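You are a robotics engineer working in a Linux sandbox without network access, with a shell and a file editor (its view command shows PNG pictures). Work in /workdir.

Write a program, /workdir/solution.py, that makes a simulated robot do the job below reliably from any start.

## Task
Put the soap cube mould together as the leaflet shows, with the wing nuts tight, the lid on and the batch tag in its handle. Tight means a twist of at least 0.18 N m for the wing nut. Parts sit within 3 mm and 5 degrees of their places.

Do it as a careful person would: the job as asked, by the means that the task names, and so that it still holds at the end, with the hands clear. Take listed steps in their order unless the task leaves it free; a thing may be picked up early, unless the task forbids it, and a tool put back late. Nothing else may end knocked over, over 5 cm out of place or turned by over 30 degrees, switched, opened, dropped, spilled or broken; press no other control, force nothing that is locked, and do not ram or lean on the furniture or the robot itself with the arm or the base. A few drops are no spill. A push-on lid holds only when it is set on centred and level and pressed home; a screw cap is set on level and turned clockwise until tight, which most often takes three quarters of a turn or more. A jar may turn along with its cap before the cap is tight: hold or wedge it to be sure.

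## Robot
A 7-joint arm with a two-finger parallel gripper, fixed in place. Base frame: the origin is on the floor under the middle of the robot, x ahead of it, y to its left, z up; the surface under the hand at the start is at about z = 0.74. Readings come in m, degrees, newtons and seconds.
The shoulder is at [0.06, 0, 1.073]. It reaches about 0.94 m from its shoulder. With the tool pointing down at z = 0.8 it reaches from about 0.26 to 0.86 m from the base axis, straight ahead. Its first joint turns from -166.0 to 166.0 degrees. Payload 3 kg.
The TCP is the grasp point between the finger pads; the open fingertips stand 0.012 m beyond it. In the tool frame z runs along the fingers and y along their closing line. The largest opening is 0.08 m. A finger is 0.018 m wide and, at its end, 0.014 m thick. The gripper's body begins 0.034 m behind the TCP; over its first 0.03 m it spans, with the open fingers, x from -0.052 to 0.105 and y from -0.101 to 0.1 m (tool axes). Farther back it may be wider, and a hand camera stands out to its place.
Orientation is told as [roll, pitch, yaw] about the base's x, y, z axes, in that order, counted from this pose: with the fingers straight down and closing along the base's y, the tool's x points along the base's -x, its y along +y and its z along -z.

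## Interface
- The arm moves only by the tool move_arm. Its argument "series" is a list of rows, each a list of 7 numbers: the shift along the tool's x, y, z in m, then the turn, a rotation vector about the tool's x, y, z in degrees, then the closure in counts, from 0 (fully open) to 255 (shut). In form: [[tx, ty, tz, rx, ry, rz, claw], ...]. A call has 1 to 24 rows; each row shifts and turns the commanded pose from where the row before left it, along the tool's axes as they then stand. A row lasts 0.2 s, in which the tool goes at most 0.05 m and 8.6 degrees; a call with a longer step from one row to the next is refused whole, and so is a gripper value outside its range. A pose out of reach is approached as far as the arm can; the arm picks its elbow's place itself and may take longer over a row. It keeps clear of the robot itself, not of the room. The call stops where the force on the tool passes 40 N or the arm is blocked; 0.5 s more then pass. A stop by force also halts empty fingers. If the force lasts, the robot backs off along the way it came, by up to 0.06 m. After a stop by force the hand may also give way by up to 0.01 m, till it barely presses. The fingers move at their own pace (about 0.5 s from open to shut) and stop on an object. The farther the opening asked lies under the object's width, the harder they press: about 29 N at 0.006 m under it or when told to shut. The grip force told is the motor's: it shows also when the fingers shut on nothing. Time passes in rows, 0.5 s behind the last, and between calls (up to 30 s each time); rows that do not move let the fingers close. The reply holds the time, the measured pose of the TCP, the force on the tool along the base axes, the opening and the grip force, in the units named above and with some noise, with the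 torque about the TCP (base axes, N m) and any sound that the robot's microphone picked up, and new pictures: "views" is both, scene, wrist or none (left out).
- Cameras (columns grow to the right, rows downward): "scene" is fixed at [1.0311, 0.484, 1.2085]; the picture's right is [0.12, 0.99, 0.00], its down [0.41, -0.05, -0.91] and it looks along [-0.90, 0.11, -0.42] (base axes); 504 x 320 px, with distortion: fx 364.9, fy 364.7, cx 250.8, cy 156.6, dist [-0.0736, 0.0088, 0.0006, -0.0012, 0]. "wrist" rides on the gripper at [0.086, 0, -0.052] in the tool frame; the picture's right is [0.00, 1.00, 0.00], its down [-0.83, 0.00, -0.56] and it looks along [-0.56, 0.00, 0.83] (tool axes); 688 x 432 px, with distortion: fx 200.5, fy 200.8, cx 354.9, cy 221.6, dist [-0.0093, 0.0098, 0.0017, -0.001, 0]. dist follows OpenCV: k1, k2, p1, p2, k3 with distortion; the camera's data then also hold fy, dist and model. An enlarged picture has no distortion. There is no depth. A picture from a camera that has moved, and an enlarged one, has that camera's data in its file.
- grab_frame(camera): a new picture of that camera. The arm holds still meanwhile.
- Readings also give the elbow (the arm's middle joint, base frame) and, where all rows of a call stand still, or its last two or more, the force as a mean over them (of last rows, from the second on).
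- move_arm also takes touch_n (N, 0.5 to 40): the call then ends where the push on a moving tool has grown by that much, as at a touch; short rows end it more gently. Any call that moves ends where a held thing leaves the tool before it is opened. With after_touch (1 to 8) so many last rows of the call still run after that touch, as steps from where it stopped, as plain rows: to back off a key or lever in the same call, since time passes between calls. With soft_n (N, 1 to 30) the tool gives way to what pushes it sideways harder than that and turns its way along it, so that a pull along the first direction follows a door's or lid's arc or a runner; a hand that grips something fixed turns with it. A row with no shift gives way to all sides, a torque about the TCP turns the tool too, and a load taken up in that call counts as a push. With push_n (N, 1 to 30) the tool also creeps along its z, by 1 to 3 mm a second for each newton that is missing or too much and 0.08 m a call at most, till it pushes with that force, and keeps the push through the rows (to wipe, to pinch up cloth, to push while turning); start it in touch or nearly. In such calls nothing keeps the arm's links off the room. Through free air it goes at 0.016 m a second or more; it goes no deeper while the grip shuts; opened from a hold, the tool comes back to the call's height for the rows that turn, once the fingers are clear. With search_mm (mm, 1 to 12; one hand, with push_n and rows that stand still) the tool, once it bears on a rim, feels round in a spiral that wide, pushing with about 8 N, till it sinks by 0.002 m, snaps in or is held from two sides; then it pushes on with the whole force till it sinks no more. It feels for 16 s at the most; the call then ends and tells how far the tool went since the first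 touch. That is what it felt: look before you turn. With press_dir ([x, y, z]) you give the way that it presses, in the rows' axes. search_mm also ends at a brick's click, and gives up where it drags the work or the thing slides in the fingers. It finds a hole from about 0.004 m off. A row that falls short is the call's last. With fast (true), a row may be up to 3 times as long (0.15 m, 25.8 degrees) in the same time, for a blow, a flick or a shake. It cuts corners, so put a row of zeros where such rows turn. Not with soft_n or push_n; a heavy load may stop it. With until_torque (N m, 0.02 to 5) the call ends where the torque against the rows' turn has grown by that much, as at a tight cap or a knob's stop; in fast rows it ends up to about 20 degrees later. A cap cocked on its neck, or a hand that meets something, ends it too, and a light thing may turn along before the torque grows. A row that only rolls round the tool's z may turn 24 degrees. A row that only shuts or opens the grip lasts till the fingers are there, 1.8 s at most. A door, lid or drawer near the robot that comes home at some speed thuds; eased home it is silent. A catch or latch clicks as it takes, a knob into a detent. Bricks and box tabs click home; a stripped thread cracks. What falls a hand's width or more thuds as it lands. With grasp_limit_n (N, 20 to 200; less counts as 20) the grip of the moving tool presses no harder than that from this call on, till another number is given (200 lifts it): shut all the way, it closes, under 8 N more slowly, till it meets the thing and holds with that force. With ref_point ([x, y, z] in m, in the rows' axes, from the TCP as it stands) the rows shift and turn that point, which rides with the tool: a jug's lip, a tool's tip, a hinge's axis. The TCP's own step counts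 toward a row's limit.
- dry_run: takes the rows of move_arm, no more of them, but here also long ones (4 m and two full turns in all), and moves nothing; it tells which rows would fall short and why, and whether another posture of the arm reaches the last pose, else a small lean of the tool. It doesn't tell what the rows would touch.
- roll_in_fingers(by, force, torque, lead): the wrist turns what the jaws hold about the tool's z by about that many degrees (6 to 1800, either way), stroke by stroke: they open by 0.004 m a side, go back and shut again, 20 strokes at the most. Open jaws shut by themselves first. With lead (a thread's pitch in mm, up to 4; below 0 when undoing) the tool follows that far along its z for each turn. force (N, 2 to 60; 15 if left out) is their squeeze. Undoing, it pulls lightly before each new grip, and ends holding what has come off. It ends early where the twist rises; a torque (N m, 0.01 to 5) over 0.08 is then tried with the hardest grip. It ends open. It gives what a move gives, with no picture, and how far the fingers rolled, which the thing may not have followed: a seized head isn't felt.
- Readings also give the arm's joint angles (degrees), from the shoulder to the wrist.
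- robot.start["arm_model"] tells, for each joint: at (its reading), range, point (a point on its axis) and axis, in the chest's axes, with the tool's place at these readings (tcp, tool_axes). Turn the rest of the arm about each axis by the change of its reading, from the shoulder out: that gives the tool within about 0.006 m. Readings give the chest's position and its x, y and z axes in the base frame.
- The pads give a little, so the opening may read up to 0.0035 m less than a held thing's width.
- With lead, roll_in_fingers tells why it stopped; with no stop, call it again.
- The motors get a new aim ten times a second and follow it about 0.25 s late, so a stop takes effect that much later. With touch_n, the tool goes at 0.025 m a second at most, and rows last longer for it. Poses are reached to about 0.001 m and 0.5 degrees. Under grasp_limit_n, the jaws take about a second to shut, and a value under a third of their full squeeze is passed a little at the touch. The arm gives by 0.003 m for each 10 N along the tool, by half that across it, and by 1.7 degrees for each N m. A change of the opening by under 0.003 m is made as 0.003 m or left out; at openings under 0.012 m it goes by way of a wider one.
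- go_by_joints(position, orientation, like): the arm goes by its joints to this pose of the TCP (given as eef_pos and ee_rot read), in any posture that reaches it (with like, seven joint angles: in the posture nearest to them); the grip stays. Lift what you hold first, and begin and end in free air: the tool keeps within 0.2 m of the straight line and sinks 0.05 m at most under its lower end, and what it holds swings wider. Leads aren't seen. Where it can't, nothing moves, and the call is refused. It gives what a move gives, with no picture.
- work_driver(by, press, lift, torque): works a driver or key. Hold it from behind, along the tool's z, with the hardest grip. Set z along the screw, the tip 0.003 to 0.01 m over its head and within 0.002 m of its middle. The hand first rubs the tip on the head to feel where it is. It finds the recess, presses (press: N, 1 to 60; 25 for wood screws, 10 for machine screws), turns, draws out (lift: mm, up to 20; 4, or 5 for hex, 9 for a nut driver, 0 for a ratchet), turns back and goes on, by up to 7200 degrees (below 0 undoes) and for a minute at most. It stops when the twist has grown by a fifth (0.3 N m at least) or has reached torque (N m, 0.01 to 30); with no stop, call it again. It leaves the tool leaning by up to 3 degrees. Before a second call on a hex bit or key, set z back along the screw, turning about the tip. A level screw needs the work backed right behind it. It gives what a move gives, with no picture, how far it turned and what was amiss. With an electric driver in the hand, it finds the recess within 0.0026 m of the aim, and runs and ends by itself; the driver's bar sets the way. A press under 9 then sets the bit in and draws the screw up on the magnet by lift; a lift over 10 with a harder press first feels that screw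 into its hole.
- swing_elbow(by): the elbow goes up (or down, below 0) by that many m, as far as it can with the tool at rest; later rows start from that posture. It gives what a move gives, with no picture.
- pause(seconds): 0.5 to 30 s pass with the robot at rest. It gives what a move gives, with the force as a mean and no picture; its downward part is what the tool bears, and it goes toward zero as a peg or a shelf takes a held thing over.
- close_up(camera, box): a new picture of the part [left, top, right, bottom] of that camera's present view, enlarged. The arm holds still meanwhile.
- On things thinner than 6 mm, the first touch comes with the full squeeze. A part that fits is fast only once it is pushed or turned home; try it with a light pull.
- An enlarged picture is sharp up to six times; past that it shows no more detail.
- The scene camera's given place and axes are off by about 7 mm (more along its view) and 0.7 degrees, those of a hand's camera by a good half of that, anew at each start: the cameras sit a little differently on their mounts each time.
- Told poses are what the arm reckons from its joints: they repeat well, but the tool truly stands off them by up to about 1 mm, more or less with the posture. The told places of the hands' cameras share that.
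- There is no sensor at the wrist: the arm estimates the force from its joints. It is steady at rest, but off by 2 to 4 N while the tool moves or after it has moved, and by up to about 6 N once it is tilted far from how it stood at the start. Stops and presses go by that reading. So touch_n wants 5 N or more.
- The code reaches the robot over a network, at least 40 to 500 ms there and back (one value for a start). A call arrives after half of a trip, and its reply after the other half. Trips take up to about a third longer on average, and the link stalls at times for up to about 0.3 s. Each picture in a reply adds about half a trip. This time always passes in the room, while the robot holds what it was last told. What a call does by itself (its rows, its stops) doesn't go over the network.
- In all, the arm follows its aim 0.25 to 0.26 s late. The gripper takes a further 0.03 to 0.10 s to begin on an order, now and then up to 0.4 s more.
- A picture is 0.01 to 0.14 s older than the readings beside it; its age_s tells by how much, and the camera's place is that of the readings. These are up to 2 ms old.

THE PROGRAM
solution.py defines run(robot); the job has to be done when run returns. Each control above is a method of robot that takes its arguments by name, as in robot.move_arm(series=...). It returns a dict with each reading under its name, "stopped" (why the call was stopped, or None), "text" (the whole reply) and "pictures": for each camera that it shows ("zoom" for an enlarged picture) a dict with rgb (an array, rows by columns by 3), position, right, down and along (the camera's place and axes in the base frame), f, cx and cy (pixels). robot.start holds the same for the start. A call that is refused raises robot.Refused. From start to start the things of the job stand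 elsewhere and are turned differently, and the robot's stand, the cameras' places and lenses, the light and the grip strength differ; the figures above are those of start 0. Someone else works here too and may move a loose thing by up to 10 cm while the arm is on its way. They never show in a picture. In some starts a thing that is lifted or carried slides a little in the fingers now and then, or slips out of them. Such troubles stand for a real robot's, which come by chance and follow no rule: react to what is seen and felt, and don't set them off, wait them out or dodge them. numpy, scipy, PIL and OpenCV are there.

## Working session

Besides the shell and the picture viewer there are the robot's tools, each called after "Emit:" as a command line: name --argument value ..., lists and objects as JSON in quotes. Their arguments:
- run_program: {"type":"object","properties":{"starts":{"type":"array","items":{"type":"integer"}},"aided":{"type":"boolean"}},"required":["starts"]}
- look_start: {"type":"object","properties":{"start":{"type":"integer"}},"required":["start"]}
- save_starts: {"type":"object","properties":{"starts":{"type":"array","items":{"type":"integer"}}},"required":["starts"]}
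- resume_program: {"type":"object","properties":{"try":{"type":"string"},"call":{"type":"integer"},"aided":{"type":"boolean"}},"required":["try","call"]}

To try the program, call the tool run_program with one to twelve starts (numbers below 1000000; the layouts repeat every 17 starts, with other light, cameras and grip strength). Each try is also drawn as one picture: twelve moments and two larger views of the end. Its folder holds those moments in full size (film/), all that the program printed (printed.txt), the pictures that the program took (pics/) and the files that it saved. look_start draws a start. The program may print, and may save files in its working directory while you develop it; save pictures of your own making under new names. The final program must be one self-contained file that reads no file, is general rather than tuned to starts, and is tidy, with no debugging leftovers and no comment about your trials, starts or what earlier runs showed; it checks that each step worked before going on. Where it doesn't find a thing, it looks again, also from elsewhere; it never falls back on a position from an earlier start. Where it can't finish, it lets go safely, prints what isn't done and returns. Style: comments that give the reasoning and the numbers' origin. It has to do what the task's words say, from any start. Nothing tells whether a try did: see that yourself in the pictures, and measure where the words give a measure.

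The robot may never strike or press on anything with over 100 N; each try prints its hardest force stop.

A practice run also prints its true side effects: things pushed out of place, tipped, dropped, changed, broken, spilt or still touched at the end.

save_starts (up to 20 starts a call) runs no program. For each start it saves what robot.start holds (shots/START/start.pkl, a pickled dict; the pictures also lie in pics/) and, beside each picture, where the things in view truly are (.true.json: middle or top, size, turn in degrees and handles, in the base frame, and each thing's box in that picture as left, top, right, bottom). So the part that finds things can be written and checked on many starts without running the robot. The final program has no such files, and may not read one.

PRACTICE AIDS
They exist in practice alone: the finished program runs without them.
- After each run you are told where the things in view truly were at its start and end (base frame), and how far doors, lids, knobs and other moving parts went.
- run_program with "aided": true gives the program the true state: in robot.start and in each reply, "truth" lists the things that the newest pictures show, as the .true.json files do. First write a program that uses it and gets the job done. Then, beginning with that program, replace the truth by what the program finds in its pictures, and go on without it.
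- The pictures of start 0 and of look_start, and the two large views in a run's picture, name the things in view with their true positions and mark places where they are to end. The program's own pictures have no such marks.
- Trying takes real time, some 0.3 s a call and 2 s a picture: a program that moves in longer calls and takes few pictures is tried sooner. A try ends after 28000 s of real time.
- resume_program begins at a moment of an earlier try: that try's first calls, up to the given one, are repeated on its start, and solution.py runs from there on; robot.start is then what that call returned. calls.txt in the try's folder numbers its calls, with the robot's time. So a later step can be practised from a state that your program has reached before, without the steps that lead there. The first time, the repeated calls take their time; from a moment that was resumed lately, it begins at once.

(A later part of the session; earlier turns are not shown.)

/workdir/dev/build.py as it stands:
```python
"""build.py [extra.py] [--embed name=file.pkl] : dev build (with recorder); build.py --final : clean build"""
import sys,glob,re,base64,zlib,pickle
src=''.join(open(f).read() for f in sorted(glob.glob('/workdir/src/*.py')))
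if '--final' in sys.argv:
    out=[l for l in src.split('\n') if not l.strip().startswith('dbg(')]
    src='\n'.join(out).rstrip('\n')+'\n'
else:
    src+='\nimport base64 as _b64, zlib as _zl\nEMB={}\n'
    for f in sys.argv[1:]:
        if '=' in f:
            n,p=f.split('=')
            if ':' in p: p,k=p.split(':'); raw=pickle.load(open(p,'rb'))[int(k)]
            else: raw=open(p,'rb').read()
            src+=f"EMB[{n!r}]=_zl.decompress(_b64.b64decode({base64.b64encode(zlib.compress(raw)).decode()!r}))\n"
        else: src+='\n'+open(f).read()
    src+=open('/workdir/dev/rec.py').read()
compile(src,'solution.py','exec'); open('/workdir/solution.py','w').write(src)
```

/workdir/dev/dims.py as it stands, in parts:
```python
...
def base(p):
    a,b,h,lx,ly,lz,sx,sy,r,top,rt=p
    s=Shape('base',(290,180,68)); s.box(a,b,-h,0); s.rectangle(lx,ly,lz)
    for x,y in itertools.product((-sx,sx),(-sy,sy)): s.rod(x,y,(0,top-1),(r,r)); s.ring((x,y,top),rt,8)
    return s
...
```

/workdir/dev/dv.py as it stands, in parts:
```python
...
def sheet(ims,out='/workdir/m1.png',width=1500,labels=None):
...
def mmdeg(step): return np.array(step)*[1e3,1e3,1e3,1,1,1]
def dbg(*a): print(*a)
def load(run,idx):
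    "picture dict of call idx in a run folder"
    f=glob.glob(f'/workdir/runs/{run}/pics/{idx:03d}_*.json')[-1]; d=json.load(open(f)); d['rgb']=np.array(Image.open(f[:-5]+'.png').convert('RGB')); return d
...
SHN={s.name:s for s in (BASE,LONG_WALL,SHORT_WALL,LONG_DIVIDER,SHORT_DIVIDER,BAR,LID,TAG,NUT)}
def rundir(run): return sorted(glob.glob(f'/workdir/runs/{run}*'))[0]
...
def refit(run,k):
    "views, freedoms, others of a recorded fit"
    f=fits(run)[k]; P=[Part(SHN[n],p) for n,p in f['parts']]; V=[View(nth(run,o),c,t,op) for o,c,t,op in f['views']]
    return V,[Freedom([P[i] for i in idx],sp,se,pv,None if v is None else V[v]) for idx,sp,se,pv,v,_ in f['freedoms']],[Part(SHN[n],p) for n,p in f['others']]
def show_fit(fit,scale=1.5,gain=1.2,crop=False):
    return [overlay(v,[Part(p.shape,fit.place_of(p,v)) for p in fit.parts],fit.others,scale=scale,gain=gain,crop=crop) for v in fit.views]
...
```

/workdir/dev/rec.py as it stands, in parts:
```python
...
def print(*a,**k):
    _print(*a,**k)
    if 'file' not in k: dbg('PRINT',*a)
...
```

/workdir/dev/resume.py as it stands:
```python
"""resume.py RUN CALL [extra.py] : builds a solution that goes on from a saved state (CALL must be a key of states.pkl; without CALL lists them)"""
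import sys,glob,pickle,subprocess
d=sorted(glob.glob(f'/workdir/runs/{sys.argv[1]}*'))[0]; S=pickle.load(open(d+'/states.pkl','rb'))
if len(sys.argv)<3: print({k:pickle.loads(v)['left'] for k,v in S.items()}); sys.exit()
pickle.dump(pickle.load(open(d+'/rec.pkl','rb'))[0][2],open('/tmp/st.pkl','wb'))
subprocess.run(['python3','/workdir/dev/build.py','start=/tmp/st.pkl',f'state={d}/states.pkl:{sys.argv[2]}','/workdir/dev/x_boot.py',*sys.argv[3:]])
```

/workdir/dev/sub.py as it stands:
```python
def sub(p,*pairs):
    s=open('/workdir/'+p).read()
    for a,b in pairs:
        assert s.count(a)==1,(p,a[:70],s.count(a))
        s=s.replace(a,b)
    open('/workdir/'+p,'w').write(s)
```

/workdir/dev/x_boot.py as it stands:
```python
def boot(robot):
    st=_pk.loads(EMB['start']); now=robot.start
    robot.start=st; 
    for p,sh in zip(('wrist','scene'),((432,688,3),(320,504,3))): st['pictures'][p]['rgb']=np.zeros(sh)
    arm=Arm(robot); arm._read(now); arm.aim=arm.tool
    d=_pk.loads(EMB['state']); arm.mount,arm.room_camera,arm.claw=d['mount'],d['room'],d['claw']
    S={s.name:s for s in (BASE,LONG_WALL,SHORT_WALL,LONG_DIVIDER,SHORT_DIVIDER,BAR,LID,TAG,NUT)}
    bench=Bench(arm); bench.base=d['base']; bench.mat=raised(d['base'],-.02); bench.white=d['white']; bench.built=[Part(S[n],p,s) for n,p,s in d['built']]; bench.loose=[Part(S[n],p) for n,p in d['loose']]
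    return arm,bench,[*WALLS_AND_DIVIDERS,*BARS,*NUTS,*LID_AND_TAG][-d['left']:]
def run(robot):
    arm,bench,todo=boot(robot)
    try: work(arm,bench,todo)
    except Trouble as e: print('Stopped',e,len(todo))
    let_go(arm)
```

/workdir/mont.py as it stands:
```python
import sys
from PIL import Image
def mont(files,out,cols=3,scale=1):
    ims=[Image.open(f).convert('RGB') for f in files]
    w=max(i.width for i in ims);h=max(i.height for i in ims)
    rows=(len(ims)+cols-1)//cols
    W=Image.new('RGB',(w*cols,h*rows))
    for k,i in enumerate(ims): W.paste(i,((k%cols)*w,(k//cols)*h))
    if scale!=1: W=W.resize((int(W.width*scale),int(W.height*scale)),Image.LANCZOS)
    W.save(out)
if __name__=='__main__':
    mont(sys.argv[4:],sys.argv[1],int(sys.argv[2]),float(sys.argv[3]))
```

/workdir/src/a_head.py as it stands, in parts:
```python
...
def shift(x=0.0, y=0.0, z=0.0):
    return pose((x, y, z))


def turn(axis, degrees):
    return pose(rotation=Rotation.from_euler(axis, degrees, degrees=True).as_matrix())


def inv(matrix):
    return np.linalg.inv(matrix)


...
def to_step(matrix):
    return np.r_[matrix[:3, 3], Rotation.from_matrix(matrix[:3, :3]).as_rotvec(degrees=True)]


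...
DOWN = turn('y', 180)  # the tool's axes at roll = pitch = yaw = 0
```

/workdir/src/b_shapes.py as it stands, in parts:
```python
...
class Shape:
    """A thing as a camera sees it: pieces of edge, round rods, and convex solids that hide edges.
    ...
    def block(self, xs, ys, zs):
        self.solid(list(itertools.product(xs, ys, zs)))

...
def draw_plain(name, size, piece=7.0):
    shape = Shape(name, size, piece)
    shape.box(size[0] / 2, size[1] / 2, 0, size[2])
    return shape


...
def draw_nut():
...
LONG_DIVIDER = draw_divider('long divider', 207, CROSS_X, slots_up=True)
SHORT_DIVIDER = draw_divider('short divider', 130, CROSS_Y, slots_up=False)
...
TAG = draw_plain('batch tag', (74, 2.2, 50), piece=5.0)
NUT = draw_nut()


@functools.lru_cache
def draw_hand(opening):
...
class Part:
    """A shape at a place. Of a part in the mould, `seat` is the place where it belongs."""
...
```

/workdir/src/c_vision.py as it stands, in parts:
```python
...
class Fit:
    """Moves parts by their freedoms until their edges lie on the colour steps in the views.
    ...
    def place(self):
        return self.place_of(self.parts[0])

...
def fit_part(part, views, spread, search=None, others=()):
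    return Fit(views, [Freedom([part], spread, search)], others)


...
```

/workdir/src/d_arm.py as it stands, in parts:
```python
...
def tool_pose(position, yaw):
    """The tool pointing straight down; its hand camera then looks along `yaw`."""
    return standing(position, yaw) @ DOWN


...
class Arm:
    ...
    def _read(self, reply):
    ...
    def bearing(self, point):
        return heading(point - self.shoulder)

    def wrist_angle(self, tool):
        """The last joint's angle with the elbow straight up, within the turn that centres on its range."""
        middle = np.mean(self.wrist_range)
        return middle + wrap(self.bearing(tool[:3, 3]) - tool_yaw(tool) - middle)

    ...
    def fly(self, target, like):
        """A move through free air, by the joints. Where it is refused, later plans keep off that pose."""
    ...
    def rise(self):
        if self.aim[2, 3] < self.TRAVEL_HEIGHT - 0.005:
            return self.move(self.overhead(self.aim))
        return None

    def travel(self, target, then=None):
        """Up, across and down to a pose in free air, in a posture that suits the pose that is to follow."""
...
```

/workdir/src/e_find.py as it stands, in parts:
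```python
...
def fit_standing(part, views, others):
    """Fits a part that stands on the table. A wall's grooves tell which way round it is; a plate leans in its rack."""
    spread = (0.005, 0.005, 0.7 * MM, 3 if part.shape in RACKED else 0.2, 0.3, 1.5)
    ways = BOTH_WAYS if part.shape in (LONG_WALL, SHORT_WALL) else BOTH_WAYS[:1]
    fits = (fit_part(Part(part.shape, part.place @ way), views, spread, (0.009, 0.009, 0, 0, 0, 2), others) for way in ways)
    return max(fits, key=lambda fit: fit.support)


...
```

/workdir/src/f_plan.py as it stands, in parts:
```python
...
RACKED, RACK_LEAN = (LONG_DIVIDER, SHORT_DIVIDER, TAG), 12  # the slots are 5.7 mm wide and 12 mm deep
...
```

Emit:
run_program --starts '[43,46,49,38]'

```text
start 43: the program ran to its end; ended at 1587 s after 970 calls; force stops 0; side effects: none; picture: runs/027_start43/film.png
truly, at the start (base frame, m): cube mould base middle [0.411, 0.601, 0.793], turned -45.0 degrees; long mould wall middle [0.139, 0.724, 0.774], turned -45.0 degrees; short mould wall middle [0.617, 0.304, 0.774], turned -135.0 degrees; long divider middle [0.677, 0.449, 0.771], turned -45.0 degrees; clamp bar middle [0.316, 0.505, 0.762], turned 45.0 degrees; long mould wall middle [0.1, 0.685, 0.774], turned 135.0 degrees; short mould wall middle [0.649, 0.272, 0.774], turned 45.0 degrees; long divider middle [0.647, 0.419, 0.771], turned -45.0 degrees; clamp bar middle [0.272, 0.461, 0.762], turned 45.0 degrees; short divider middle [0.496, 0.424, 0.771], turned 45.0 degrees; short divider middle [0.525, 0.395, 0.771], turned 45.0 degrees; short divider middle [0.554, 0.366, 0.771], turned 45.0 degrees; short divider middle [0.583, 0.337, 0.771], turned 45.0 degrees; mould lid middle [0.237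, 0.827, 0.767], turned -47.0 degrees; batch tag middle [0.546, 0.212, 0.774], turned -45.0 degrees; wing nut middle [0.165, 0.527, 0.758], turned -106.0 degrees
truly, at the end (base frame, m): cube mould base middle [0.411, 0.6, 0.793], turned -45.0 degrees; long mould wall middle [0.461, 0.65, 0.794], turned -45.0 degrees; short mould wall middle [0.487, 0.526, 0.794], turned -135.0 degrees; long divider middle [0.397, 0.586, 0.791], turned -45.0 degrees; clamp bar middle [0.499, 0.512, 0.824], turned 135.0 degrees; long mould wall middle [0.362, 0.551, 0.794], turned 135.0 degrees; short mould wall middle [0.337, 0.676, 0.794], turned 45.0 degrees; long divider middle [0.426, 0.615, 0.791], turned -45.0 degrees; clamp bar middle [0.323, 0.688, 0.824], turned 135.0 degrees; short divider middle [0.369, 0.644, 0.791], turned -135.0 degrees; short divider middle [0.397, 0.616, 0.791], turned 45.0 degrees; short divider middle [0.426, 0.587, 0.791], turned 45.0 degrees; short divider middle [0.454, 0.558, 0.791], turned 45.0 degrees; mould lid middle [0.412, 0.6, 0.832], turned -45.0 degrees; batch tag middle [0.412, 0.6, 0.861], turned -45.0 degrees; wing nut middle [0.549, 0.561, 0.838], turned -45.0 degrees
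a wing nut is not where it was; looking again
the batch tag is not where it was; looking again
real s 1986 cpu 246

start 46: the program ran to its end; ended at 264 s after 157 calls; force stops 0; side effects: none; picture: runs/027_start46/film.png
truly, at the start (base frame, m): cube mould base middle [0.215, 0.62, 0.793], turned 0.0 degrees; long mould wall middle [-0.065, 0.515, 0.774], turned 0.0 degrees; short mould wall middle [0.57, 0.555, 0.774], turned -90.0 degrees; long divider middle [0.51, 0.7, 0.771], turned 0.0 degrees; clamp bar middle [0.215, 0.485, 0.762], turned 90.0 degrees; long mould wall middle [-0.151, 0.42, 0.774], turned 4.0 degrees; short mould wall middle [0.615, 0.555, 0.774], turned 90.0 degrees; long divider middle [0.51, 0.658, 0.771], turned 0.0 degrees; clamp bar middle [0.215, 0.423, 0.762], turned 90.0 degrees; short divider middle [0.4, 0.555, 0.771], turned 90.0 degrees; short divider middle [0.441, 0.555, 0.771], turned 90.0 degrees; short divider middle [0.482, 0.555, 0.771], turned 90.0 degrees; short divider middle [0.523, 0.555, 0.771], turned 90.0 degrees; mould lid middle [-0.097, 0.665, 0.767], turned -158.0 degrees; batch tag middle [0.585, 0.44, 0.774], turned 0.0 degrees; wing nut middle [0.355, 0.405, 0.758], turned -128.0 degrees
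truly, at the end (base frame, m): cube mould base middle [0.215, 0.62, 0.793], turned 0.0 degrees; long mould wall middle [0.216, 0.69, 0.794], turned 0.0 degrees; short mould wall middle [0.57, 0.555, 0.774], turned -90.0 degrees; long divider middle [0.51, 0.7, 0.771], turned 0.0 degrees; clamp bar middle [0.216, 0.422, 0.772], turned 90.0 degrees; long mould wall middle [-0.151, 0.42, 0.774], turned 4.0 degrees; short mould wall middle [0.615, 0.555, 0.774], turned 90.0 degrees; long divider middle [0.51, 0.658, 0.771], turned 0.0 degrees; clamp bar middle [0.215, 0.423, 0.762], turned 90.0 degrees; short divider middle [0.4, 0.555, 0.771], turned 90.0 degrees; short divider middle [0.441, 0.555, 0.771], turned 90.0 degrees; short divider middle [0.482, 0.555, 0.771], turned 90.0 degrees; short divider middle [0.523, 0.555, 0.771], turned 90.0 degrees; mould lid middle [-0.097, 0.665, 0.767], turned -158.0 degrees; batch tag middle [0.585, 0.44, 0.774], turned 0.0 degrees; wing nut middle [0.355, 0.405, 0.758], turned -128.0 degrees
the wrist has no room for a pose; looking again
the wrist has no room for a pose; looking again
the wrist has no room for a pose; looking again
the wrist has no room for a pose; looking again
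Stopped: the wrist has no room for a pose. Not done: long wall, short wall, short wall, long divider, long divider, short divider, short divider, short divider, short divider, clamp bar, clamp bar, wing nut, wing nut, wing nut, wing nut, lid, batch tag.
real s 291 cpu 100

start 49: the program ran to its end; ended at 235 s after 130 calls; force stops 0; side effects: none; picture: runs/027_start49/film.png
truly, at the start (base frame, m): cube mould base middle [0.107, 0.63, 0.793], turned 0.0 degrees; long mould wall middle [-0.27, 0.539, 0.774], turned -177.0 degrees; short mould wall middle [0.462, 0.565, 0.774], turned -90.0 degrees; long divider middle [0.402, 0.71, 0.771], turned 0.0 degrees; clamp bar middle [0.107, 0.495, 0.762], turned 90.0 degrees; long mould wall middle [-0.173, 0.47, 0.774], turned -180.0 degrees; short mould wall middle [0.507, 0.565, 0.774], turned 90.0 degrees; long divider middle [0.402, 0.668, 0.771], turned 0.0 degrees; clamp bar middle [0.107, 0.433, 0.762], turned 90.0 degrees; short divider middle [0.292, 0.565, 0.771], turned 90.0 degrees; short divider middle [0.333, 0.565, 0.771], turned 90.0 degrees; short divider middle [0.374, 0.565, 0.771], turned 90.0 degrees; short divider middle [0.415, 0.565, 0.771], turned 90.0 degrees; mould lid middle [-0.245, 0.724, 0.767], turned -48.0 degrees; batch tag middle [0.477, 0.45, 0.774], turned 0.0 degrees; wing nut middle [0.291, 0.407, 0.758], turned -127.0 degrees
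truly, at the end (base frame, m): cube mould base middle [0.107, 0.63, 0.793], turned 0.0 degrees; long mould wall middle [-0.27, 0.539, 0.774], turned -177.0 degrees; short mould wall middle [0.462, 0.565, 0.774], turned -90.0 degrees; long divider middle [0.402, 0.71, 0.771], turned 0.0 degrees; clamp bar middle [0.106, 0.433, 0.772], turned 90.0 degrees; long mould wall middle [-0.173, 0.47, 0.774], turned -180.0 degrees; short mould wall middle [0.507, 0.565, 0.774], turned 90.0 degrees; long divider middle [0.402, 0.668, 0.771], turned 0.0 degrees; clamp bar middle [0.107, 0.433, 0.762], turned 90.0 degrees; short divider middle [0.292, 0.565, 0.771], turned 90.0 degrees; short divider middle [0.333, 0.565, 0.771], turned 90.0 degrees; short divider middle [0.374, 0.565, 0.771], turned 90.0 degrees; short divider middle [0.415, 0.565, 0.771], turned 90.0 degrees; mould lid middle [-0.245, 0.724, 0.767], turned -48.0 degrees; batch tag middle [0.477, 0.45, 0.774], turned 0.0 degrees; wing nut middle [0.291, 0.407, 0.758], turned -127.0 degrees
go_by_joints was refused: it found no way there; nothing moved; looking again
the wrist has no room for a pose; looking again
the wrist has no room for a pose; looking again
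the wrist has no room for a pose; looking again
Stopped: the wrist has no room for a pose. Not done: long wall, long wall, short wall, short wall, long divider, long divider, short divider, short divider, short divider, short divider, clamp bar, clamp bar, wing nut, wing nut, wing nut, wing nut, lid, batch tag.
real s 263 cpu 104

start 38: the program ran to its end; ended at 281 s after 154 calls; force stops 0; side effects: none; picture: runs/027_start38/film.png
truly, at the start (base frame, m): cube mould base middle [0.118, 0.616, 0.793], turned -1.0 degrees; long mould wall middle [-0.164, 0.516, 0.774], turned -1.0 degrees; short mould wall middle [0.472, 0.544, 0.774], turned -91.0 degrees; long divider middle [0.415, 0.69, 0.771], turned -1.0 degrees; clamp bar middle [0.115, 0.481, 0.762], turned 89.0 degrees; long mould wall middle [-0.26, 0.462, 0.774], turned 176.0 degrees; short mould wall middle [0.517, 0.543, 0.774], turned 89.0 degrees; long divider middle [0.414, 0.648, 0.771], turned -1.0 degrees; clamp bar middle [0.114, 0.419, 0.762], turned 89.0 degrees; short divider middle [0.302, 0.547, 0.771], turned 89.0 degrees; short divider middle [0.343, 0.546, 0.771], turned 89.0 degrees; short divider middle [0.384, 0.546, 0.771], turned 89.0 degrees; short divider middle [0.425, 0.545, 0.771], turned 89.0 degrees; mould lid middle [-0.259, 0.663, 0.767], turned 10.0 degrees; batch tag middle [0.484, 0.429, 0.774], turned -1.0 degrees; wing nut middle [0.235, 0.386, 0.758], turned -34.0 degrees
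truly, at the end (base frame, m): cube mould base middle [0.118, 0.616, 0.793], turned -1.0 degrees; long mould wall middle [0.119, 0.686, 0.794], turned -1.0 degrees; short mould wall middle [0.472, 0.544, 0.774], turned -91.0 degrees; long divider middle [0.415, 0.69, 0.771], turned -1.0 degrees; clamp bar middle [0.114, 0.42, 0.772], turned 89.0 degrees; long mould wall middle [-0.26, 0.462, 0.774], turned 176.0 degrees; short mould wall middle [0.517, 0.543, 0.774], turned 89.0 degrees; long divider middle [0.414, 0.648, 0.771], turned -1.0 degrees; clamp bar middle [0.114, 0.419, 0.762], turned 89.0 degrees; short divider middle [0.302, 0.547, 0.771], turned 89.0 degrees; short divider middle [0.343, 0.546, 0.771], turned 89.0 degrees; short divider middle [0.384, 0.546, 0.771], turned 89.0 degrees; short divider middle [0.425, 0.545, 0.771], turned 89.0 degrees; mould lid middle [-0.259, 0.663, 0.767], turned 10.0 degrees; batch tag middle [0.484, 0.429, 0.774], turned -1.0 degrees; wing nut middle [0.235, 0.386, 0.758], turned -34.0 degrees
go_by_joints was refused: it found no way there; nothing moved; looking again
the wrist has no room for a pose; looking again
the wrist has no room for a pose; looking again
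the wrist has no room for a pose; looking again
Stopped: the wrist has no room for a pose. Not done: long wall, short wall, short wall, long divider, long divider, short divider, short divider, short divider, short divider, clamp bar, clamp bar, wing nut, wing nut, wing nut, wing nut, lid, batch tag.
real s 299 cpu 100
```

```bash
cd /workdir && python3 - <<'E'
import pickle,numpy as np
np.set_printoptions(precision=0,suppress=True,linewidth=200)
for s in (46,49,38):
    L=pickle.load(open(f'runs/027_start{s}/rec.pkl','rb')); seen=set()
    for i,(n,k,r) in enumerate(L):
        if n=='go_by_joints' and k['position'][0]<-.1:
            key=tuple(np.round(k['position'],2))
            if key not in seen: print(s,i,np.array(k['position'])*1e3,np.array(k['orientation']),np.array(k['like'])[[0,6]],'REFUSED' if 'refused' in r else np.array(r['joint angles']))
            seen.add(key)
E
grep -E "=====|PRINT" runs/027_start49/dbg.txt | cut -c1-120 | head -5; grep -E "  part |PRINT|over nut|down .* \(0.7|down .* -0.7" runs/027_start43/dbg.txt | grep -v mould | cut -c1-120
```

```text
46 24 [-144.  610. 1030.] [ 0. 20. 90.] [108.  18.] [103.  32.   5.  77.   3.  90.  17.]
46 83 [-203.  570. 1030.] [ 0. 20. 90.] [115.  25.] [103.  28.  12.  83.   2.  87.  24.]
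49 26 [-249.  626. 1020.] [ 0. 20. 90.] [116.  26.] [112.  46.   4.  55.   5.  97.  25.]
49 56 [-173.  420.  950.] [  0.  -0. 180.] [119. -61.] REFUSED
49 60 [-309.  586. 1020.] [ 0. 20. 90.] [122.  32.] REFUSED
49 61 [-159.  585. 1020.] [ 0. 20. 90.] [111.  21.] [100.  28.  11.  84.   2.  86.  20.]
38 24 [-241.  615. 1033.] [ 0. 20. 89.] [116.  27.] [110.  42.   5.  61.   5.  96.  26.]
38 54 [-165.  466.  950.] [  0.   0. 179.] [116. -63.] [108.   5.   8. 132.  -1.  43. -62.]
38 80 [-264.  412.  950.] [  0.  -0. 176.] [128. -48.] REFUSED
38 84 [-302.  576. 1033.] [ 0. 20. 89.] [122.  33.] REFUSED
38 85 [-152.  573. 1033.] [ 0. 20. 89.] [110.  21.] [99. 25. 11. 87.  2. 87. 21.]
[54|33] ===== long wall grasp 0 0 0 yaw 180 way 0.0 t 91.9
[56|33] PRINT go_by_joints was refused: it found no way there; nothing moved; looking again
[75|67] ===== long wall grasp -30 -12 -2 yaw 0 way 0.0 t 115.5
[75|67] PRINT the wrist has no room for a pose; looking again
[93|102] ===== long wall grasp -30 -8 -4 yaw 0 way 0.0 t 154.5
[44|33]   part  [-0.16  0.13  0.09 -0.05  0.04  0.02] 0.91 0.91 117
[59|35]   part  [-0.2   0.33 -0.06 -0.05 -0.07 -0.07] 0.93 0.92 230
[85|44]   part  [ 0.31 -0.14 -0.04 -0.01 -0.01 -0.01] 0.93 0.81 147
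[115|56]   down  (0, -0.7, 0) [ 0.47 -0.56 56.05  0.12  0.19  0.25] [-3.1 -3.2  7. ]
[119|58]   down  (0.7, 0, 0) [ 0.45  0.24 56.33  0.12  0.15  0.23] [-1.6 -0.2 -0.4]
[135|65]   part  [ 0.03 -0.19  0.31 -0.03 -0.14  0.06] 0.93 0.89 122
[161|74]   part  [ 0.29  0.71 -0.03  0.03  0.07 -0.04] 0.92 0.82 92
[187|82]   part  [-0.56  1.29  0.54 -0.46  0.13  0.07] 0.82 0.85 150
[213|90]   part  [-0.46  1.54  0.87  1.61  0.12  0.07] 0.89 0.81 148
[239|98]   part  [ 1.08 -0.21  1.44 -1.59 -0.08  0.02] 0.87 0.71 93
[265|106]   part  [ 0.44 -0.62  1.71 -1.68 -0.08  0.07] 0.88 0.73 93
[291|114]   part  [0.39 2.16 0.49 0.35 0.04 0.04] 0.84 0.84 98
[317|122]   part  [-0.08 -0.03  0.19  0.16  0.01  0.06] 0.81 0.8 100
[343|130]   part  [ 0.07  0.13 -0.2  -0.04 -0.04  0.06] 0.89 0.94 110
[369|138]   part  [-0.8   0.19  0.01 -0.09  0.    0.06] 0.94 0.95 117
[449|246]   over nut [ 0.22 -0.18  0.   -0.   -0.    0.06] 0.82
[538|297]   over nut [-0.82  0.09  0.   -0.    0.   -0.24] 0.82
[564|322]   over nut [0.08 0.25 0.   0.   0.   0.01] 0.79
[655|373]   over nut [ 0.18  0.08  0.    0.   -0.    0.05] 0.87
[744|424]   over nut [ 0.76 -0.83 -0.    0.    0.    0.36] 0.79
[770|449]   over nut [-0.4   0.65  0.   -0.    0.   -1.04] 0.05
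[770|449] PRINT a wing nut is not where it was; looking again
[801|483]   over nut [ 0.02 -0.1  -0.    0.   -0.    0.08] 0.83
[892|534]   part  [-0.13  0.01  0.22  0.21  0.04  0.04] 0.8 0.79 412
[922|548]   part  [-4.76 -5.12  0.04 -0.2  -0.12  0.04] 0.69 0.45 77
[922|548] PRINT the batch tag is not where it was; looking again
[948|557]   part  [ 0.24  2.55 -0.19  1.4  -0.22 -0.04] 0.83 0.63 78
[970|564] PRINT real s 1986 cpu 246
```

```bash
cd /workdir && cat > dev/x_t1.py <<'E'
def run(robot):
    arm,bench,todo=boot(robot); np.set_printoptions(precision=0,suppress=True)
    arm.rise(); home=arm.tool; hj=arm.joints
    for pos,yaw in (((-.173,.42,.95),180),((-.27,.539,.95),180),((-.264,.412,.95),176),((-.33,.5,.95),180)):
        t=tool_pose(pos,yaw); b=arm.bearing(t[:3,3]); out=[]
        for name,like in (('usual',[b,25,0,105,0,50,arm.wrist_angle(t)]),('none',None),('-25',[b-25,25,25,105,0,50,arm.wrist_angle(t)]),('-50',[b-50,35,50,105,-20,50,arm.wrist_angle(t)])):
            o=Rotation.from_matrix((t@DOWN)[:3,:3]).as_euler('xyz',degrees=True).tolist()
            try:
                arm._read(robot.go_by_joints(position=list(pos),orientation=o,**({'like':[float(x) for x in like]} if like else {}))); out.append(f"{name} {arm.joints} el {np.array(arm.reply['elbow'])*1e3}"); arm.fly(home,hj)
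            except robot.Refused as e: out.append(name+' refused')
        print(pos,round(b),' | '.join(out))
        r=robot.dry_run(series=[[*map(float,to_step(inv(arm.tool)@t)),0]]); print('   dry',r['text'][:250].replace('\n',' '))
    arm.travel(tool_pose((-.1,.45,1.15),-100)@turn('y',-45)); robot.grab_frame(camera='wrist')
E
python3 dev/resume.py 027_start49 54 dev/x_t1.py
```

```text
Traceback (most recent call last):
  File "/workdir/dev/build.py", line 12, in <module>
    if ':' in p: p,k=p.split(':'); raw=pickle.load(open(p,'rb'))[int(k)]
                                       ~~~~~~~~~~~~~~~~~~~~~~~~~^^^^^^^^
KeyError: 54
```

Emit:
resume_program --try "027_start49" --call 54

```text
start 49: the program ran to its end; ended at 92 s after 0 calls; force stops 0; side effects: none; picture: runs/028_start49/film.png
truly, at the start (base frame, m): cube mould base middle [0.107, 0.63, 0.793], turned 0.0 degrees; long mould wall middle [-0.27, 0.539, 0.774], turned -177.0 degrees; short mould wall middle [0.462, 0.565, 0.774], turned -90.0 degrees; long divider middle [0.402, 0.71, 0.771], turned 0.0 degrees; clamp bar middle [0.107, 0.495, 0.762], turned 90.0 degrees; long mould wall middle [-0.173, 0.47, 0.774], turned -180.0 degrees; short mould wall middle [0.507, 0.565, 0.774], turned 90.0 degrees; long divider middle [0.402, 0.668, 0.771], turned 0.0 degrees; clamp bar middle [0.107, 0.433, 0.762], turned 90.0 degrees; short divider middle [0.292, 0.565, 0.771], turned 90.0 degrees; short divider middle [0.333, 0.565, 0.771], turned 90.0 degrees; short divider middle [0.374, 0.565, 0.771], turned 90.0 degrees; short divider middle [0.415, 0.565, 0.771], turned 90.0 degrees; mould lid middle [-0.245, 0.724, 0.767], turned -48.0 degrees; batch tag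 middle [0.477, 0.45, 0.774], turned 0.0 degrees; wing nut middle [0.291, 0.407, 0.758], turned -127.0 degrees
truly, at the end (base frame, m): cube mould base middle [0.107, 0.63, 0.793], turned 0.0 degrees; short mould wall middle [0.462, 0.565, 0.774], turned -90.0 degrees; long divider middle [0.402, 0.71, 0.771], turned 0.0 degrees; clamp bar middle [0.106, 0.433, 0.772], turned 90.0 degrees; long mould wall middle [-0.173, 0.47, 0.774], turned -180.0 degrees; short mould wall middle [0.507, 0.565, 0.774], turned 90.0 degrees; long divider middle [0.402, 0.668, 0.771], turned 0.0 degrees; clamp bar middle [0.107, 0.433, 0.762], turned 90.0 degrees; short divider middle [0.292, 0.565, 0.771], turned 90.0 degrees; short divider middle [0.333, 0.565, 0.771], turned 90.0 degrees; short divider middle [0.374, 0.565, 0.771], turned 90.0 degrees; short divider middle [0.415, 0.565, 0.771], turned 90.0 degrees; mould lid middle [-0.245, 0.724, 0.767], turned -48.0 degrees; batch tag middle [0.477, 0.45, 0.774], turned 0.0 degrees; wing nut middle [0.291, 0.407, 0.758], turned -127.0 degrees; wing nut middle [0.409, 0.471, 0.758], turned 86.0 degrees
Traceback (most recent call last):
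  File "solution.py", line 1835, in run
    try: _inner(_REC)
         ~~~~~~^^^^^^
  File "solution.py", line 1779, in run
    arm = Arm(robot)
  File "solution.py", line 673, in __init__
    self.told_mount = inv(self.tool) @ told_camera(self.lenses['wrist'])
                                                   ~~~~~~~~~~~^^^^^^^^^
KeyError: 'wrist'

real s 0 cpu 0
```

```bash
cd /workdir && python3 dev/resume.py 027_start49 && python3 dev/resume.py 027_start49 75 dev/x_t1.py && echo built
```

```text
{40: 18, 75: 18, 93: 18, 112: 18, 130: 18}
built
```

Emit:
resume_program --try "027_start49" --call 54

```text
start 49: the program ran to its end; ended at 169 s after 33 calls; force stops 0; side effects: none; picture: runs/029_start49/film.png
truly, at the start (base frame, m): cube mould base middle [0.107, 0.63, 0.793], turned 0.0 degrees; long mould wall middle [-0.27, 0.539, 0.774], turned -177.0 degrees; short mould wall middle [0.462, 0.565, 0.774], turned -90.0 degrees; long divider middle [0.402, 0.71, 0.771], turned 0.0 degrees; clamp bar middle [0.107, 0.495, 0.762], turned 90.0 degrees; long mould wall middle [-0.173, 0.47, 0.774], turned -180.0 degrees; short mould wall middle [0.507, 0.565, 0.774], turned 90.0 degrees; long divider middle [0.402, 0.668, 0.771], turned 0.0 degrees; clamp bar middle [0.107, 0.433, 0.762], turned 90.0 degrees; short divider middle [0.292, 0.565, 0.771], turned 90.0 degrees; short divider middle [0.333, 0.565, 0.771], turned 90.0 degrees; short divider middle [0.374, 0.565, 0.771], turned 90.0 degrees; short divider middle [0.415, 0.565, 0.771], turned 90.0 degrees; mould lid middle [-0.245, 0.724, 0.767], turned -48.0 degrees; batch tag middle [0.477, 0.45, 0.774], turned 0.0 degrees; wing nut middle [0.291, 0.407, 0.758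], turned -127.0 degrees
truly, at the end (base frame, m): cube mould base middle [0.107, 0.63, 0.793], turned 0.0 degrees; long mould wall middle [-0.27, 0.539, 0.774], turned -177.0 degrees; short mould wall middle [0.462, 0.565, 0.774], turned -90.0 degrees; long divider middle [0.402, 0.71, 0.771], turned 0.0 degrees; clamp bar middle [0.106, 0.433, 0.772], turned 90.0 degrees; long mould wall middle [-0.173, 0.47, 0.774], turned -180.0 degrees; short mould wall middle [0.507, 0.565, 0.774], turned 90.0 degrees; long divider middle [0.402, 0.668, 0.771], turned 0.0 degrees; clamp bar middle [0.107, 0.433, 0.762], turned 90.0 degrees; short divider middle [0.292, 0.565, 0.771], turned 90.0 degrees; short divider middle [0.333, 0.565, 0.771], turned 90.0 degrees; short divider middle [0.374, 0.565, 0.771], turned 90.0 degrees; short divider middle [0.415, 0.565, 0.771], turned 90.0 degrees; mould lid middle [-0.245, 0.724, 0.767], turned -48.0 degrees; batch tag middle [0.477, 0.45, 0.774], turned 0.0 degrees; wing nut middle [0.291, 0.407, 0.758], turned -127.0 degrees
(-0.173, 0.42, 0.95) 119 usual refused | none [ 24.  13.  94. 139. -19.  44. -48.] el [  85.  102. 1382.] | -25 refused | -50 refused
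   dry would fall short: row 1 (row 1: the arm would meet the robot's body; short by 0.009 m and 6.0 degrees; another posture of the arm reaches the last pose)
(-0.27, 0.539, 0.95) 121 usual [118.3  22.    3.5 107.2  -1.8  51.1 -57.3] el [ -37.1  168.9 1335. ] | none [ 84.9  28.   40.8 106.6 -22.7  53.7 -44.1] el [  25.1  206.8 1323.2] | -25 [100.   23.7  23.5 107.  -12.   51.7 -50.7] el [  -7.1  188.2 1332.2] | -50 [ 83.7  28.3  41.9 106.5 -23.   54.  -43.8] el [  28.   209.  1322.1]
   dry every row is in reach
(-0.264, 0.412, 0.95) 128 usual refused | none [ 47.9  59.9  90.7 125.7 -64.5  73.7  -6. ] el [ 182.   258.1 1231.9] | -25 refused | -50 refused
   dry would fall short: row 1 (row 1: the arm would meet the robot's body; short by 0.1 m and 48.0 degrees; another posture of the arm reaches the last pose)
(-0.33, 0.5, 0.95) 128 usual refused | none [ 92.   28.1  40.  106.1 -22.2  53.8 -38.2] el [   0.1  202.9 1322.1] | -25 [106.2  24.1  24.  106.6 -12.5  51.8 -44.1] el [ -27.   181.  1330.9] | -50 [ 92.4  27.9  39.7 106.  -22.   53.8 -38.3] el [  -1.1  201.9 1322. ]
   dry every row is in reach
real s 52 cpu 0
```

```bash
cd /workdir && ls runs/029_start49/pics runs/029_start49/film; python3 mont.py m1.png 2 1 $(ls runs/029_start49/pics/*wrist.png | tail -1) runs/029_start49/film/$(ls runs/029_start49/film | sed -n 4p) runs/029_start49/film/$(ls runs/029_start49/film | sed -n 7p) shots/15/pics/000_scene.png
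```

```text
runs/029_start49/film:
00_91s.png
01_98s.png
02_106s.png
03_113s.png
04_121s.png
05_129s.png
06_129s.png
07_135s.png
08_143s.png
09_154s.png
10_167s.png
11_169s.png

runs/029_start49/pics:
108_wrist.json
108_wrist.png
```

View /workdir/m1.png

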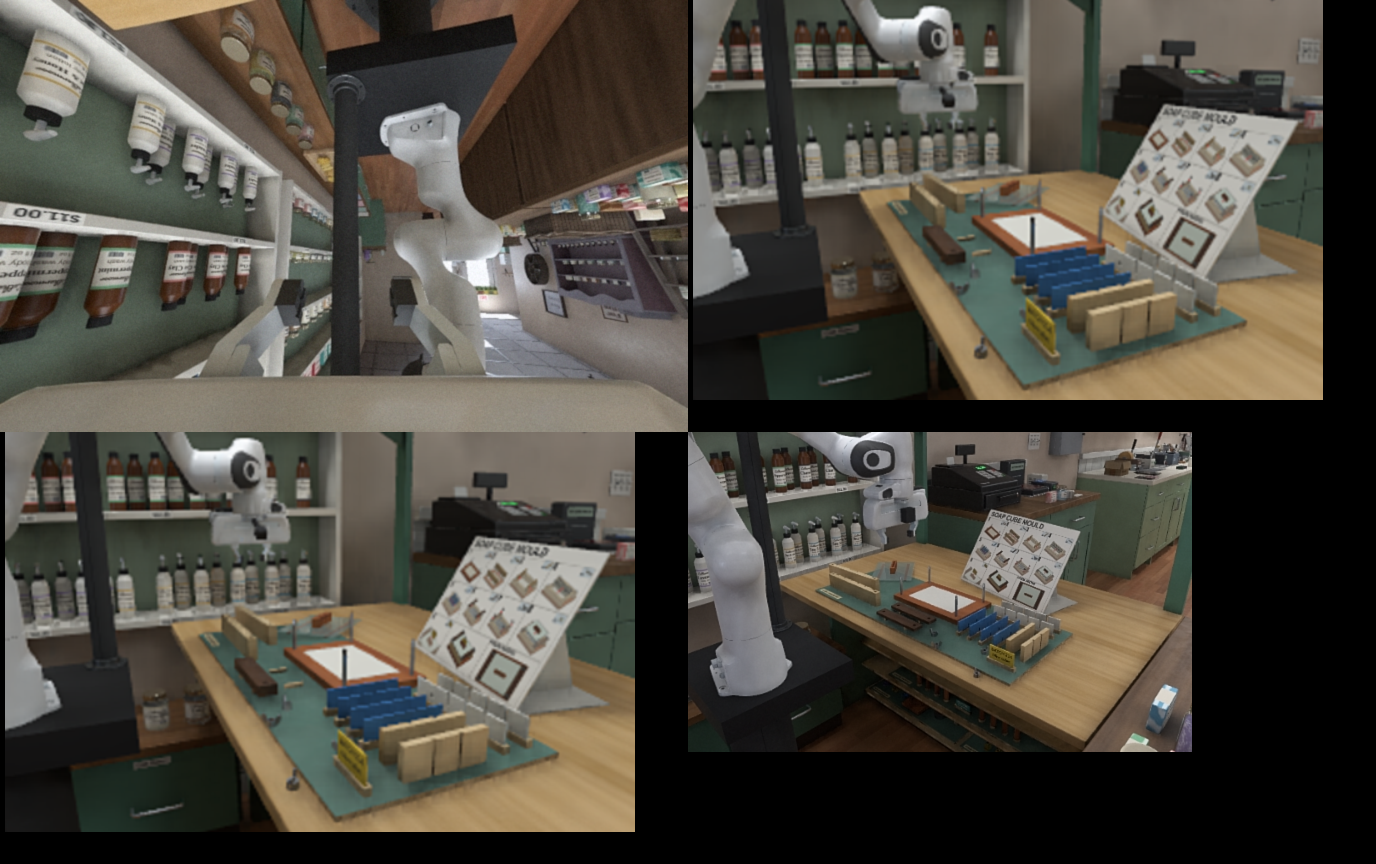

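```bash
cd /workdir
python3 - <<'E'
exec(open('dev/dv.py').read())
ims=[]
for k in (548,557,106,90):
    V,F,O=refit('027_start43',k); f=Fit(V,F,O); ims+=show_fit(f,scale=1.1)
sheet(ims,width=1530)
E
```

```text
(no output)
```

View /workdir/m1.png

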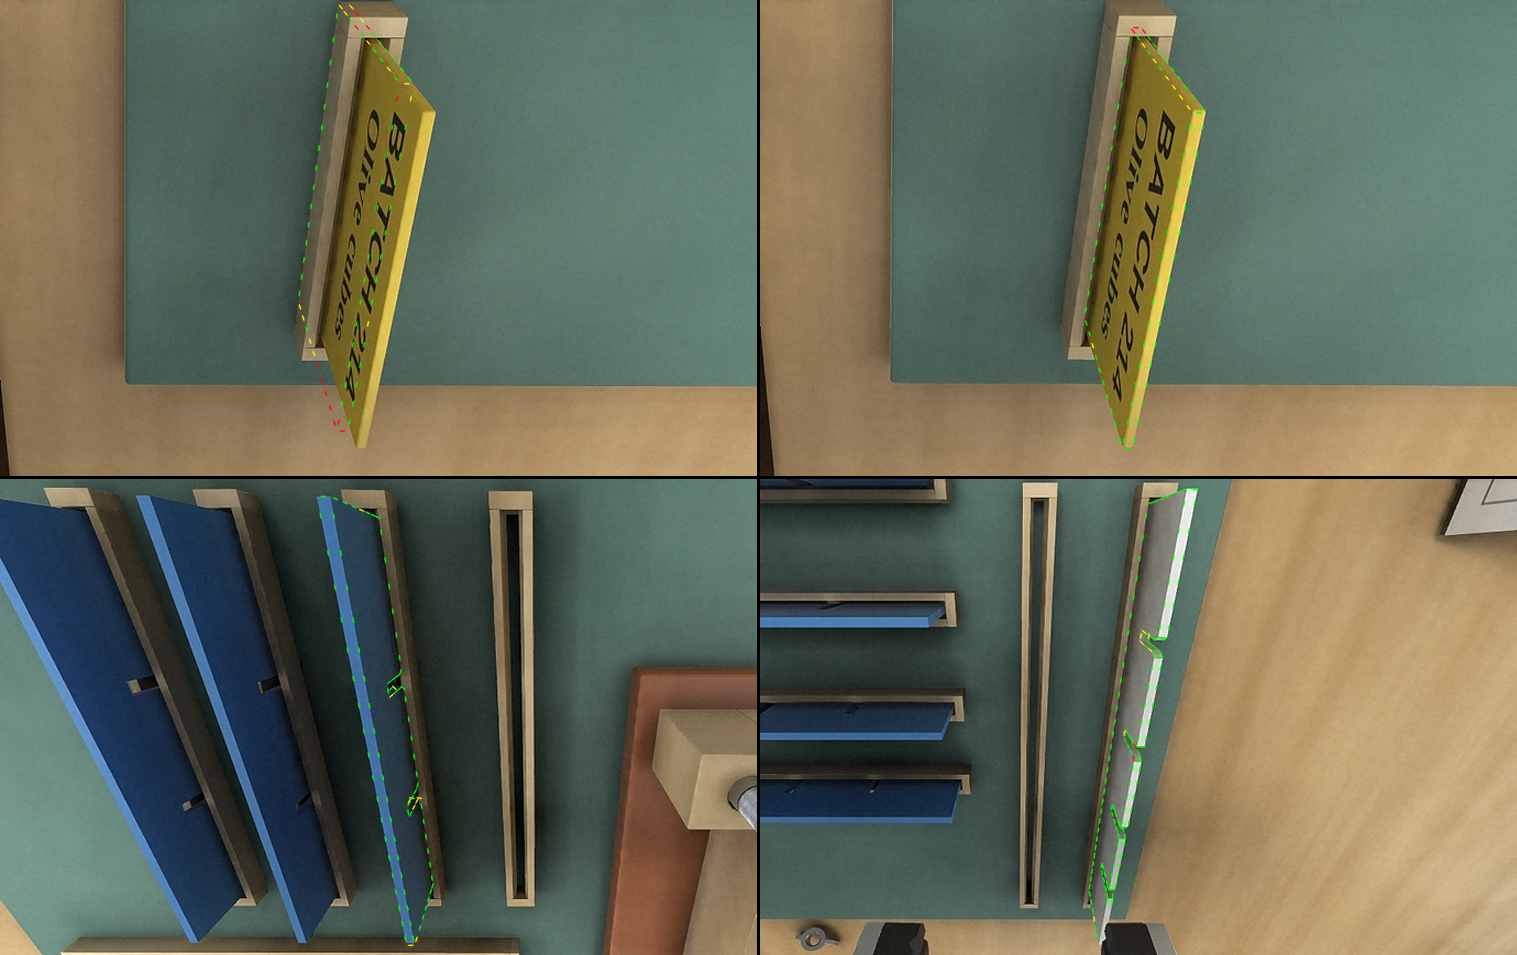

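```bash
cd /workdir && grep -E "=====|lifted" runs/027_start43/dbg.txt | grep -A1 -E "divider|tag" | grep lifted | awk '{print $3}' | tr '\n' ' '; python3 - <<'E'
exec(open('dev/sub.py').read())
sub('src/b_shapes.py',("NUT = draw_nut()\n","NUT = draw_nut()\nRACK = Shape('rack', (0, 0, 0))  # only there to hide a plate's foot, with room for the plate to be off\nRACK.block((-130, 130), (-30, 30), (-5, 12.5))\n"))
sub('src/e_find.py',("""    fits = (fit_part(Part(part.shape, part.place @ way)""","""    others = [*others, Part(RACK, part.place)] if part.shape in RACKED else others
    fits = (fit_part(Part(part.shape, part.place @ way)"""))
E
cat > dev/t26.py <<'E'
exec(open('/workdir/dev/dv.py').read())
run=sys.argv[1]; SHN['rack']=RACK
for l in open(rundir(run)+'/dbg.txt'):
    if '  part ' not in l or 'mould' in l: continue
    k=int(l.split('|')[1].split(']')[0]); V,F,O=refit(run,k); p=F[0].parts[0]
    if p.shape not in RACKED: continue
    for sh in ([p.shape] if p.shape is not TAG else [draw_plain('batch tag',(74,t,50),piece=5.) for t in (2.2,2.6,3,3.4)]):
        if p.shape is TAG: RACKED=(LONG_DIVIDER,SHORT_DIVIDER,TAG,sh)
        out=[]
        for dx,dy in ((0,0),(.005,.005),(-.005,.005),(-.005,-.005),(.02,0),(-.041,0)):
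            f=fit_standing(Part(sh,p.place@shift(dx,dy)),V,O); s=mmdeg(to_step(inv(p.place)@f.place))
            out.append(f'{s[0]:.1f} {s[1]:.1f} {s[2]:.1f} {s[3]:.1f} {f.support:.2f}/{f.cross_support:.2f}')
        print(f'{p.shape.name[:7]}',' | '.join(out))
E
python3 dev/t26.py 027_start43
```

```text
2.5 2.5 2.3 2.3 2.5 2.5 1.7 long di -0.6 1.1 0.5 -0.7 0.90/0.86 | -0.6 1.1 0.5 -0.7 0.90/0.86 | -0.6 1.1 0.5 -0.7 0.90/0.86 | -0.6 1.1 0.5 -0.8 0.90/0.86 | 18.4 -7.7 -0.3 1.6 0.53/0.41 | -41.0 1.3 0.2 -0.6 0.79/0.70
long di -0.4 0.1 0.5 -0.5 0.88/0.82 | 5.4 3.0 -0.4 2.8 0.64/0.48 | -0.4 0.1 0.5 -0.5 0.88/0.82 | -0.5 0.1 0.5 -0.6 0.88/0.82 | 26.9 -0.4 -0.1 -1.4 0.52/0.27 | -40.9 0.3 0.1 -0.3 0.78/0.68
short d 0.9 0.5 0.3 -0.2 0.93/0.84 | 0.9 0.5 0.3 -0.1 0.93/0.84 | -3.9 1.6 0.2 1.3 0.82/0.50 | 0.9 0.5 0.3 -0.2 0.93/0.84 | 22.6 1.2 0.2 0.7 0.72/0.39 | -41.6 0.3 0.1 -0.3 0.80/0.48
short d 0.3 0.3 0.4 0.1 0.94/0.86 | 0.3 0.2 0.4 0.0 0.94/0.86 | -2.5 -0.3 -0.1 -0.4 0.81/0.44 | 0.3 0.2 0.4 0.0 0.94/0.86 | 19.5 0.5 0.1 0.5 0.70/0.36 | -42.2 0.1 0.2 0.0 0.81/0.51
short d 0.5 1.9 0.5 0.0 0.97/0.96 | 0.5 1.9 0.5 0.0 0.97/0.96 | 0.5 1.9 0.5 0.0 0.97/0.96 | 0.5 1.9 0.5 0.0 0.97/0.96 | 25.5 4.7 0.4 3.7 0.74/0.46 | -36.8 2.2 0.2 0.6 0.73/0.22
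short d -0.1 -0.1 0.2 -0.0 0.96/0.95 | -0.0 -0.1 0.2 -0.0 0.96/0.95 | -0.1 -0.1 0.3 0.0 0.96/0.95 | -0.1 -0.2 0.2 -0.0 0.96/0.95 | 21.7 3.3 0.4 4.4 0.70/0.41 | -40.8 -0.4 0.0 -0.2 0.77/0.38
batch t -0.1 -0.4 0.0 -0.1 0.91/0.83 | -0.1 -0.4 -0.0 -0.1 0.91/0.83 | -0.1 -0.4 0.0 -0.1 0.91/0.83 | -0.2 -0.5 0.1 -0.1 0.91/0.83 | 23.7 -0.0 -0.1 0.2 0.70/0.52 | -34.7 -0.2 0.0 0.3 0.70/0.58
batch t -0.1 -0.3 0.1 0.0 0.80/0.78 | -0.1 -0.2 -0.0 0.0 0.80/0.79 | -0.2 -0.3 0.1 0.0 0.80/0.78 | -5.6 -2.2 -0.4 0.3 0.69/0.51 | 19.9 -3.0 -0.0 -0.5 0.63/0.42 | -38.6 -8.5 -0.0 -1.2 0.76/0.66
batch t -5.2 -1.4 -0.7 1.3 0.70/0.52 | 10.5 -3.3 -0.0 -0.6 0.63/0.45 | -5.3 -1.3 -0.4 1.6 0.70/0.51 | -7.1 -2.6 -0.4 0.2 0.67/0.46 | 15.5 -3.7 -0.2 -1.1 0.62/0.42 | -39.9 -2.6 -0.1 0.4 0.67/0.65
batch t -5.5 -1.3 -0.5 1.8 0.67/0.47 | 10.4 -3.7 -0.1 -0.8 0.61/0.42 | -5.7 -1.3 -0.2 2.1 0.68/0.54 | -10.6 -3.6 0.6 -0.3 0.63/0.45 | 18.2 -3.3 -0.1 -0.3 0.61/0.50 | -38.3 -7.2 0.0 1.2 0.70/0.62
batch t -0.4 1.2 -0.1 -0.1 0.89/0.79 | -0.4 1.3 -0.2 -0.0 0.89/0.79 | -0.4 1.2 -0.1 -0.1 0.89/0.79 | -0.5 1.2 -0.1 -0.1 0.89/0.81 | 23.5 1.9 -0.1 0.7 0.67/0.47 | -43.4 1.9 -0.1 0.7 0.67/0.63
batch t -4.8 -0.0 -0.7 0.9 0.75/0.60 | 11.0 -1.5 -0.0 -0.6 0.64/0.44 | -5.0 -0.2 -0.7 0.6 0.75/0.61 | -6.2 -1.0 -0.5 -0.1 0.70/0.49 | 19.2 -0.3 -0.0 0.9 0.61/0.48 | -36.5 -0.7 -0.0 0.5 0.70/0.63
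batch t -4.9 0.4 -0.7 1.6 0.70/0.50 | 10.1 -2.5 -0.1 -1.5 0.66/0.48 | -5.1 0.4 -0.6 1.6 0.69/0.50 | -7.4 -1.1 -0.4 0.0 0.70/0.51 | 17.7 -2.4 -0.0 -1.3 0.58/0.39 | -40.3 -3.4 -0.1 -2.5 0.67/0.63
batch t -5.6 0.5 -0.4 2.1 0.66/0.47 | 9.8 -2.0 -0.1 -0.8 0.58/0.35 | -5.7 0.6 -0.3 2.2 0.68/0.51 | -9.6 -1.6 0.3 -0.0 0.68/0.51 | 17.0 -3.3 0.0 -2.2 0.60/0.41 | -43.5 -7.2 -0.2 2.0 0.70/0.49
```

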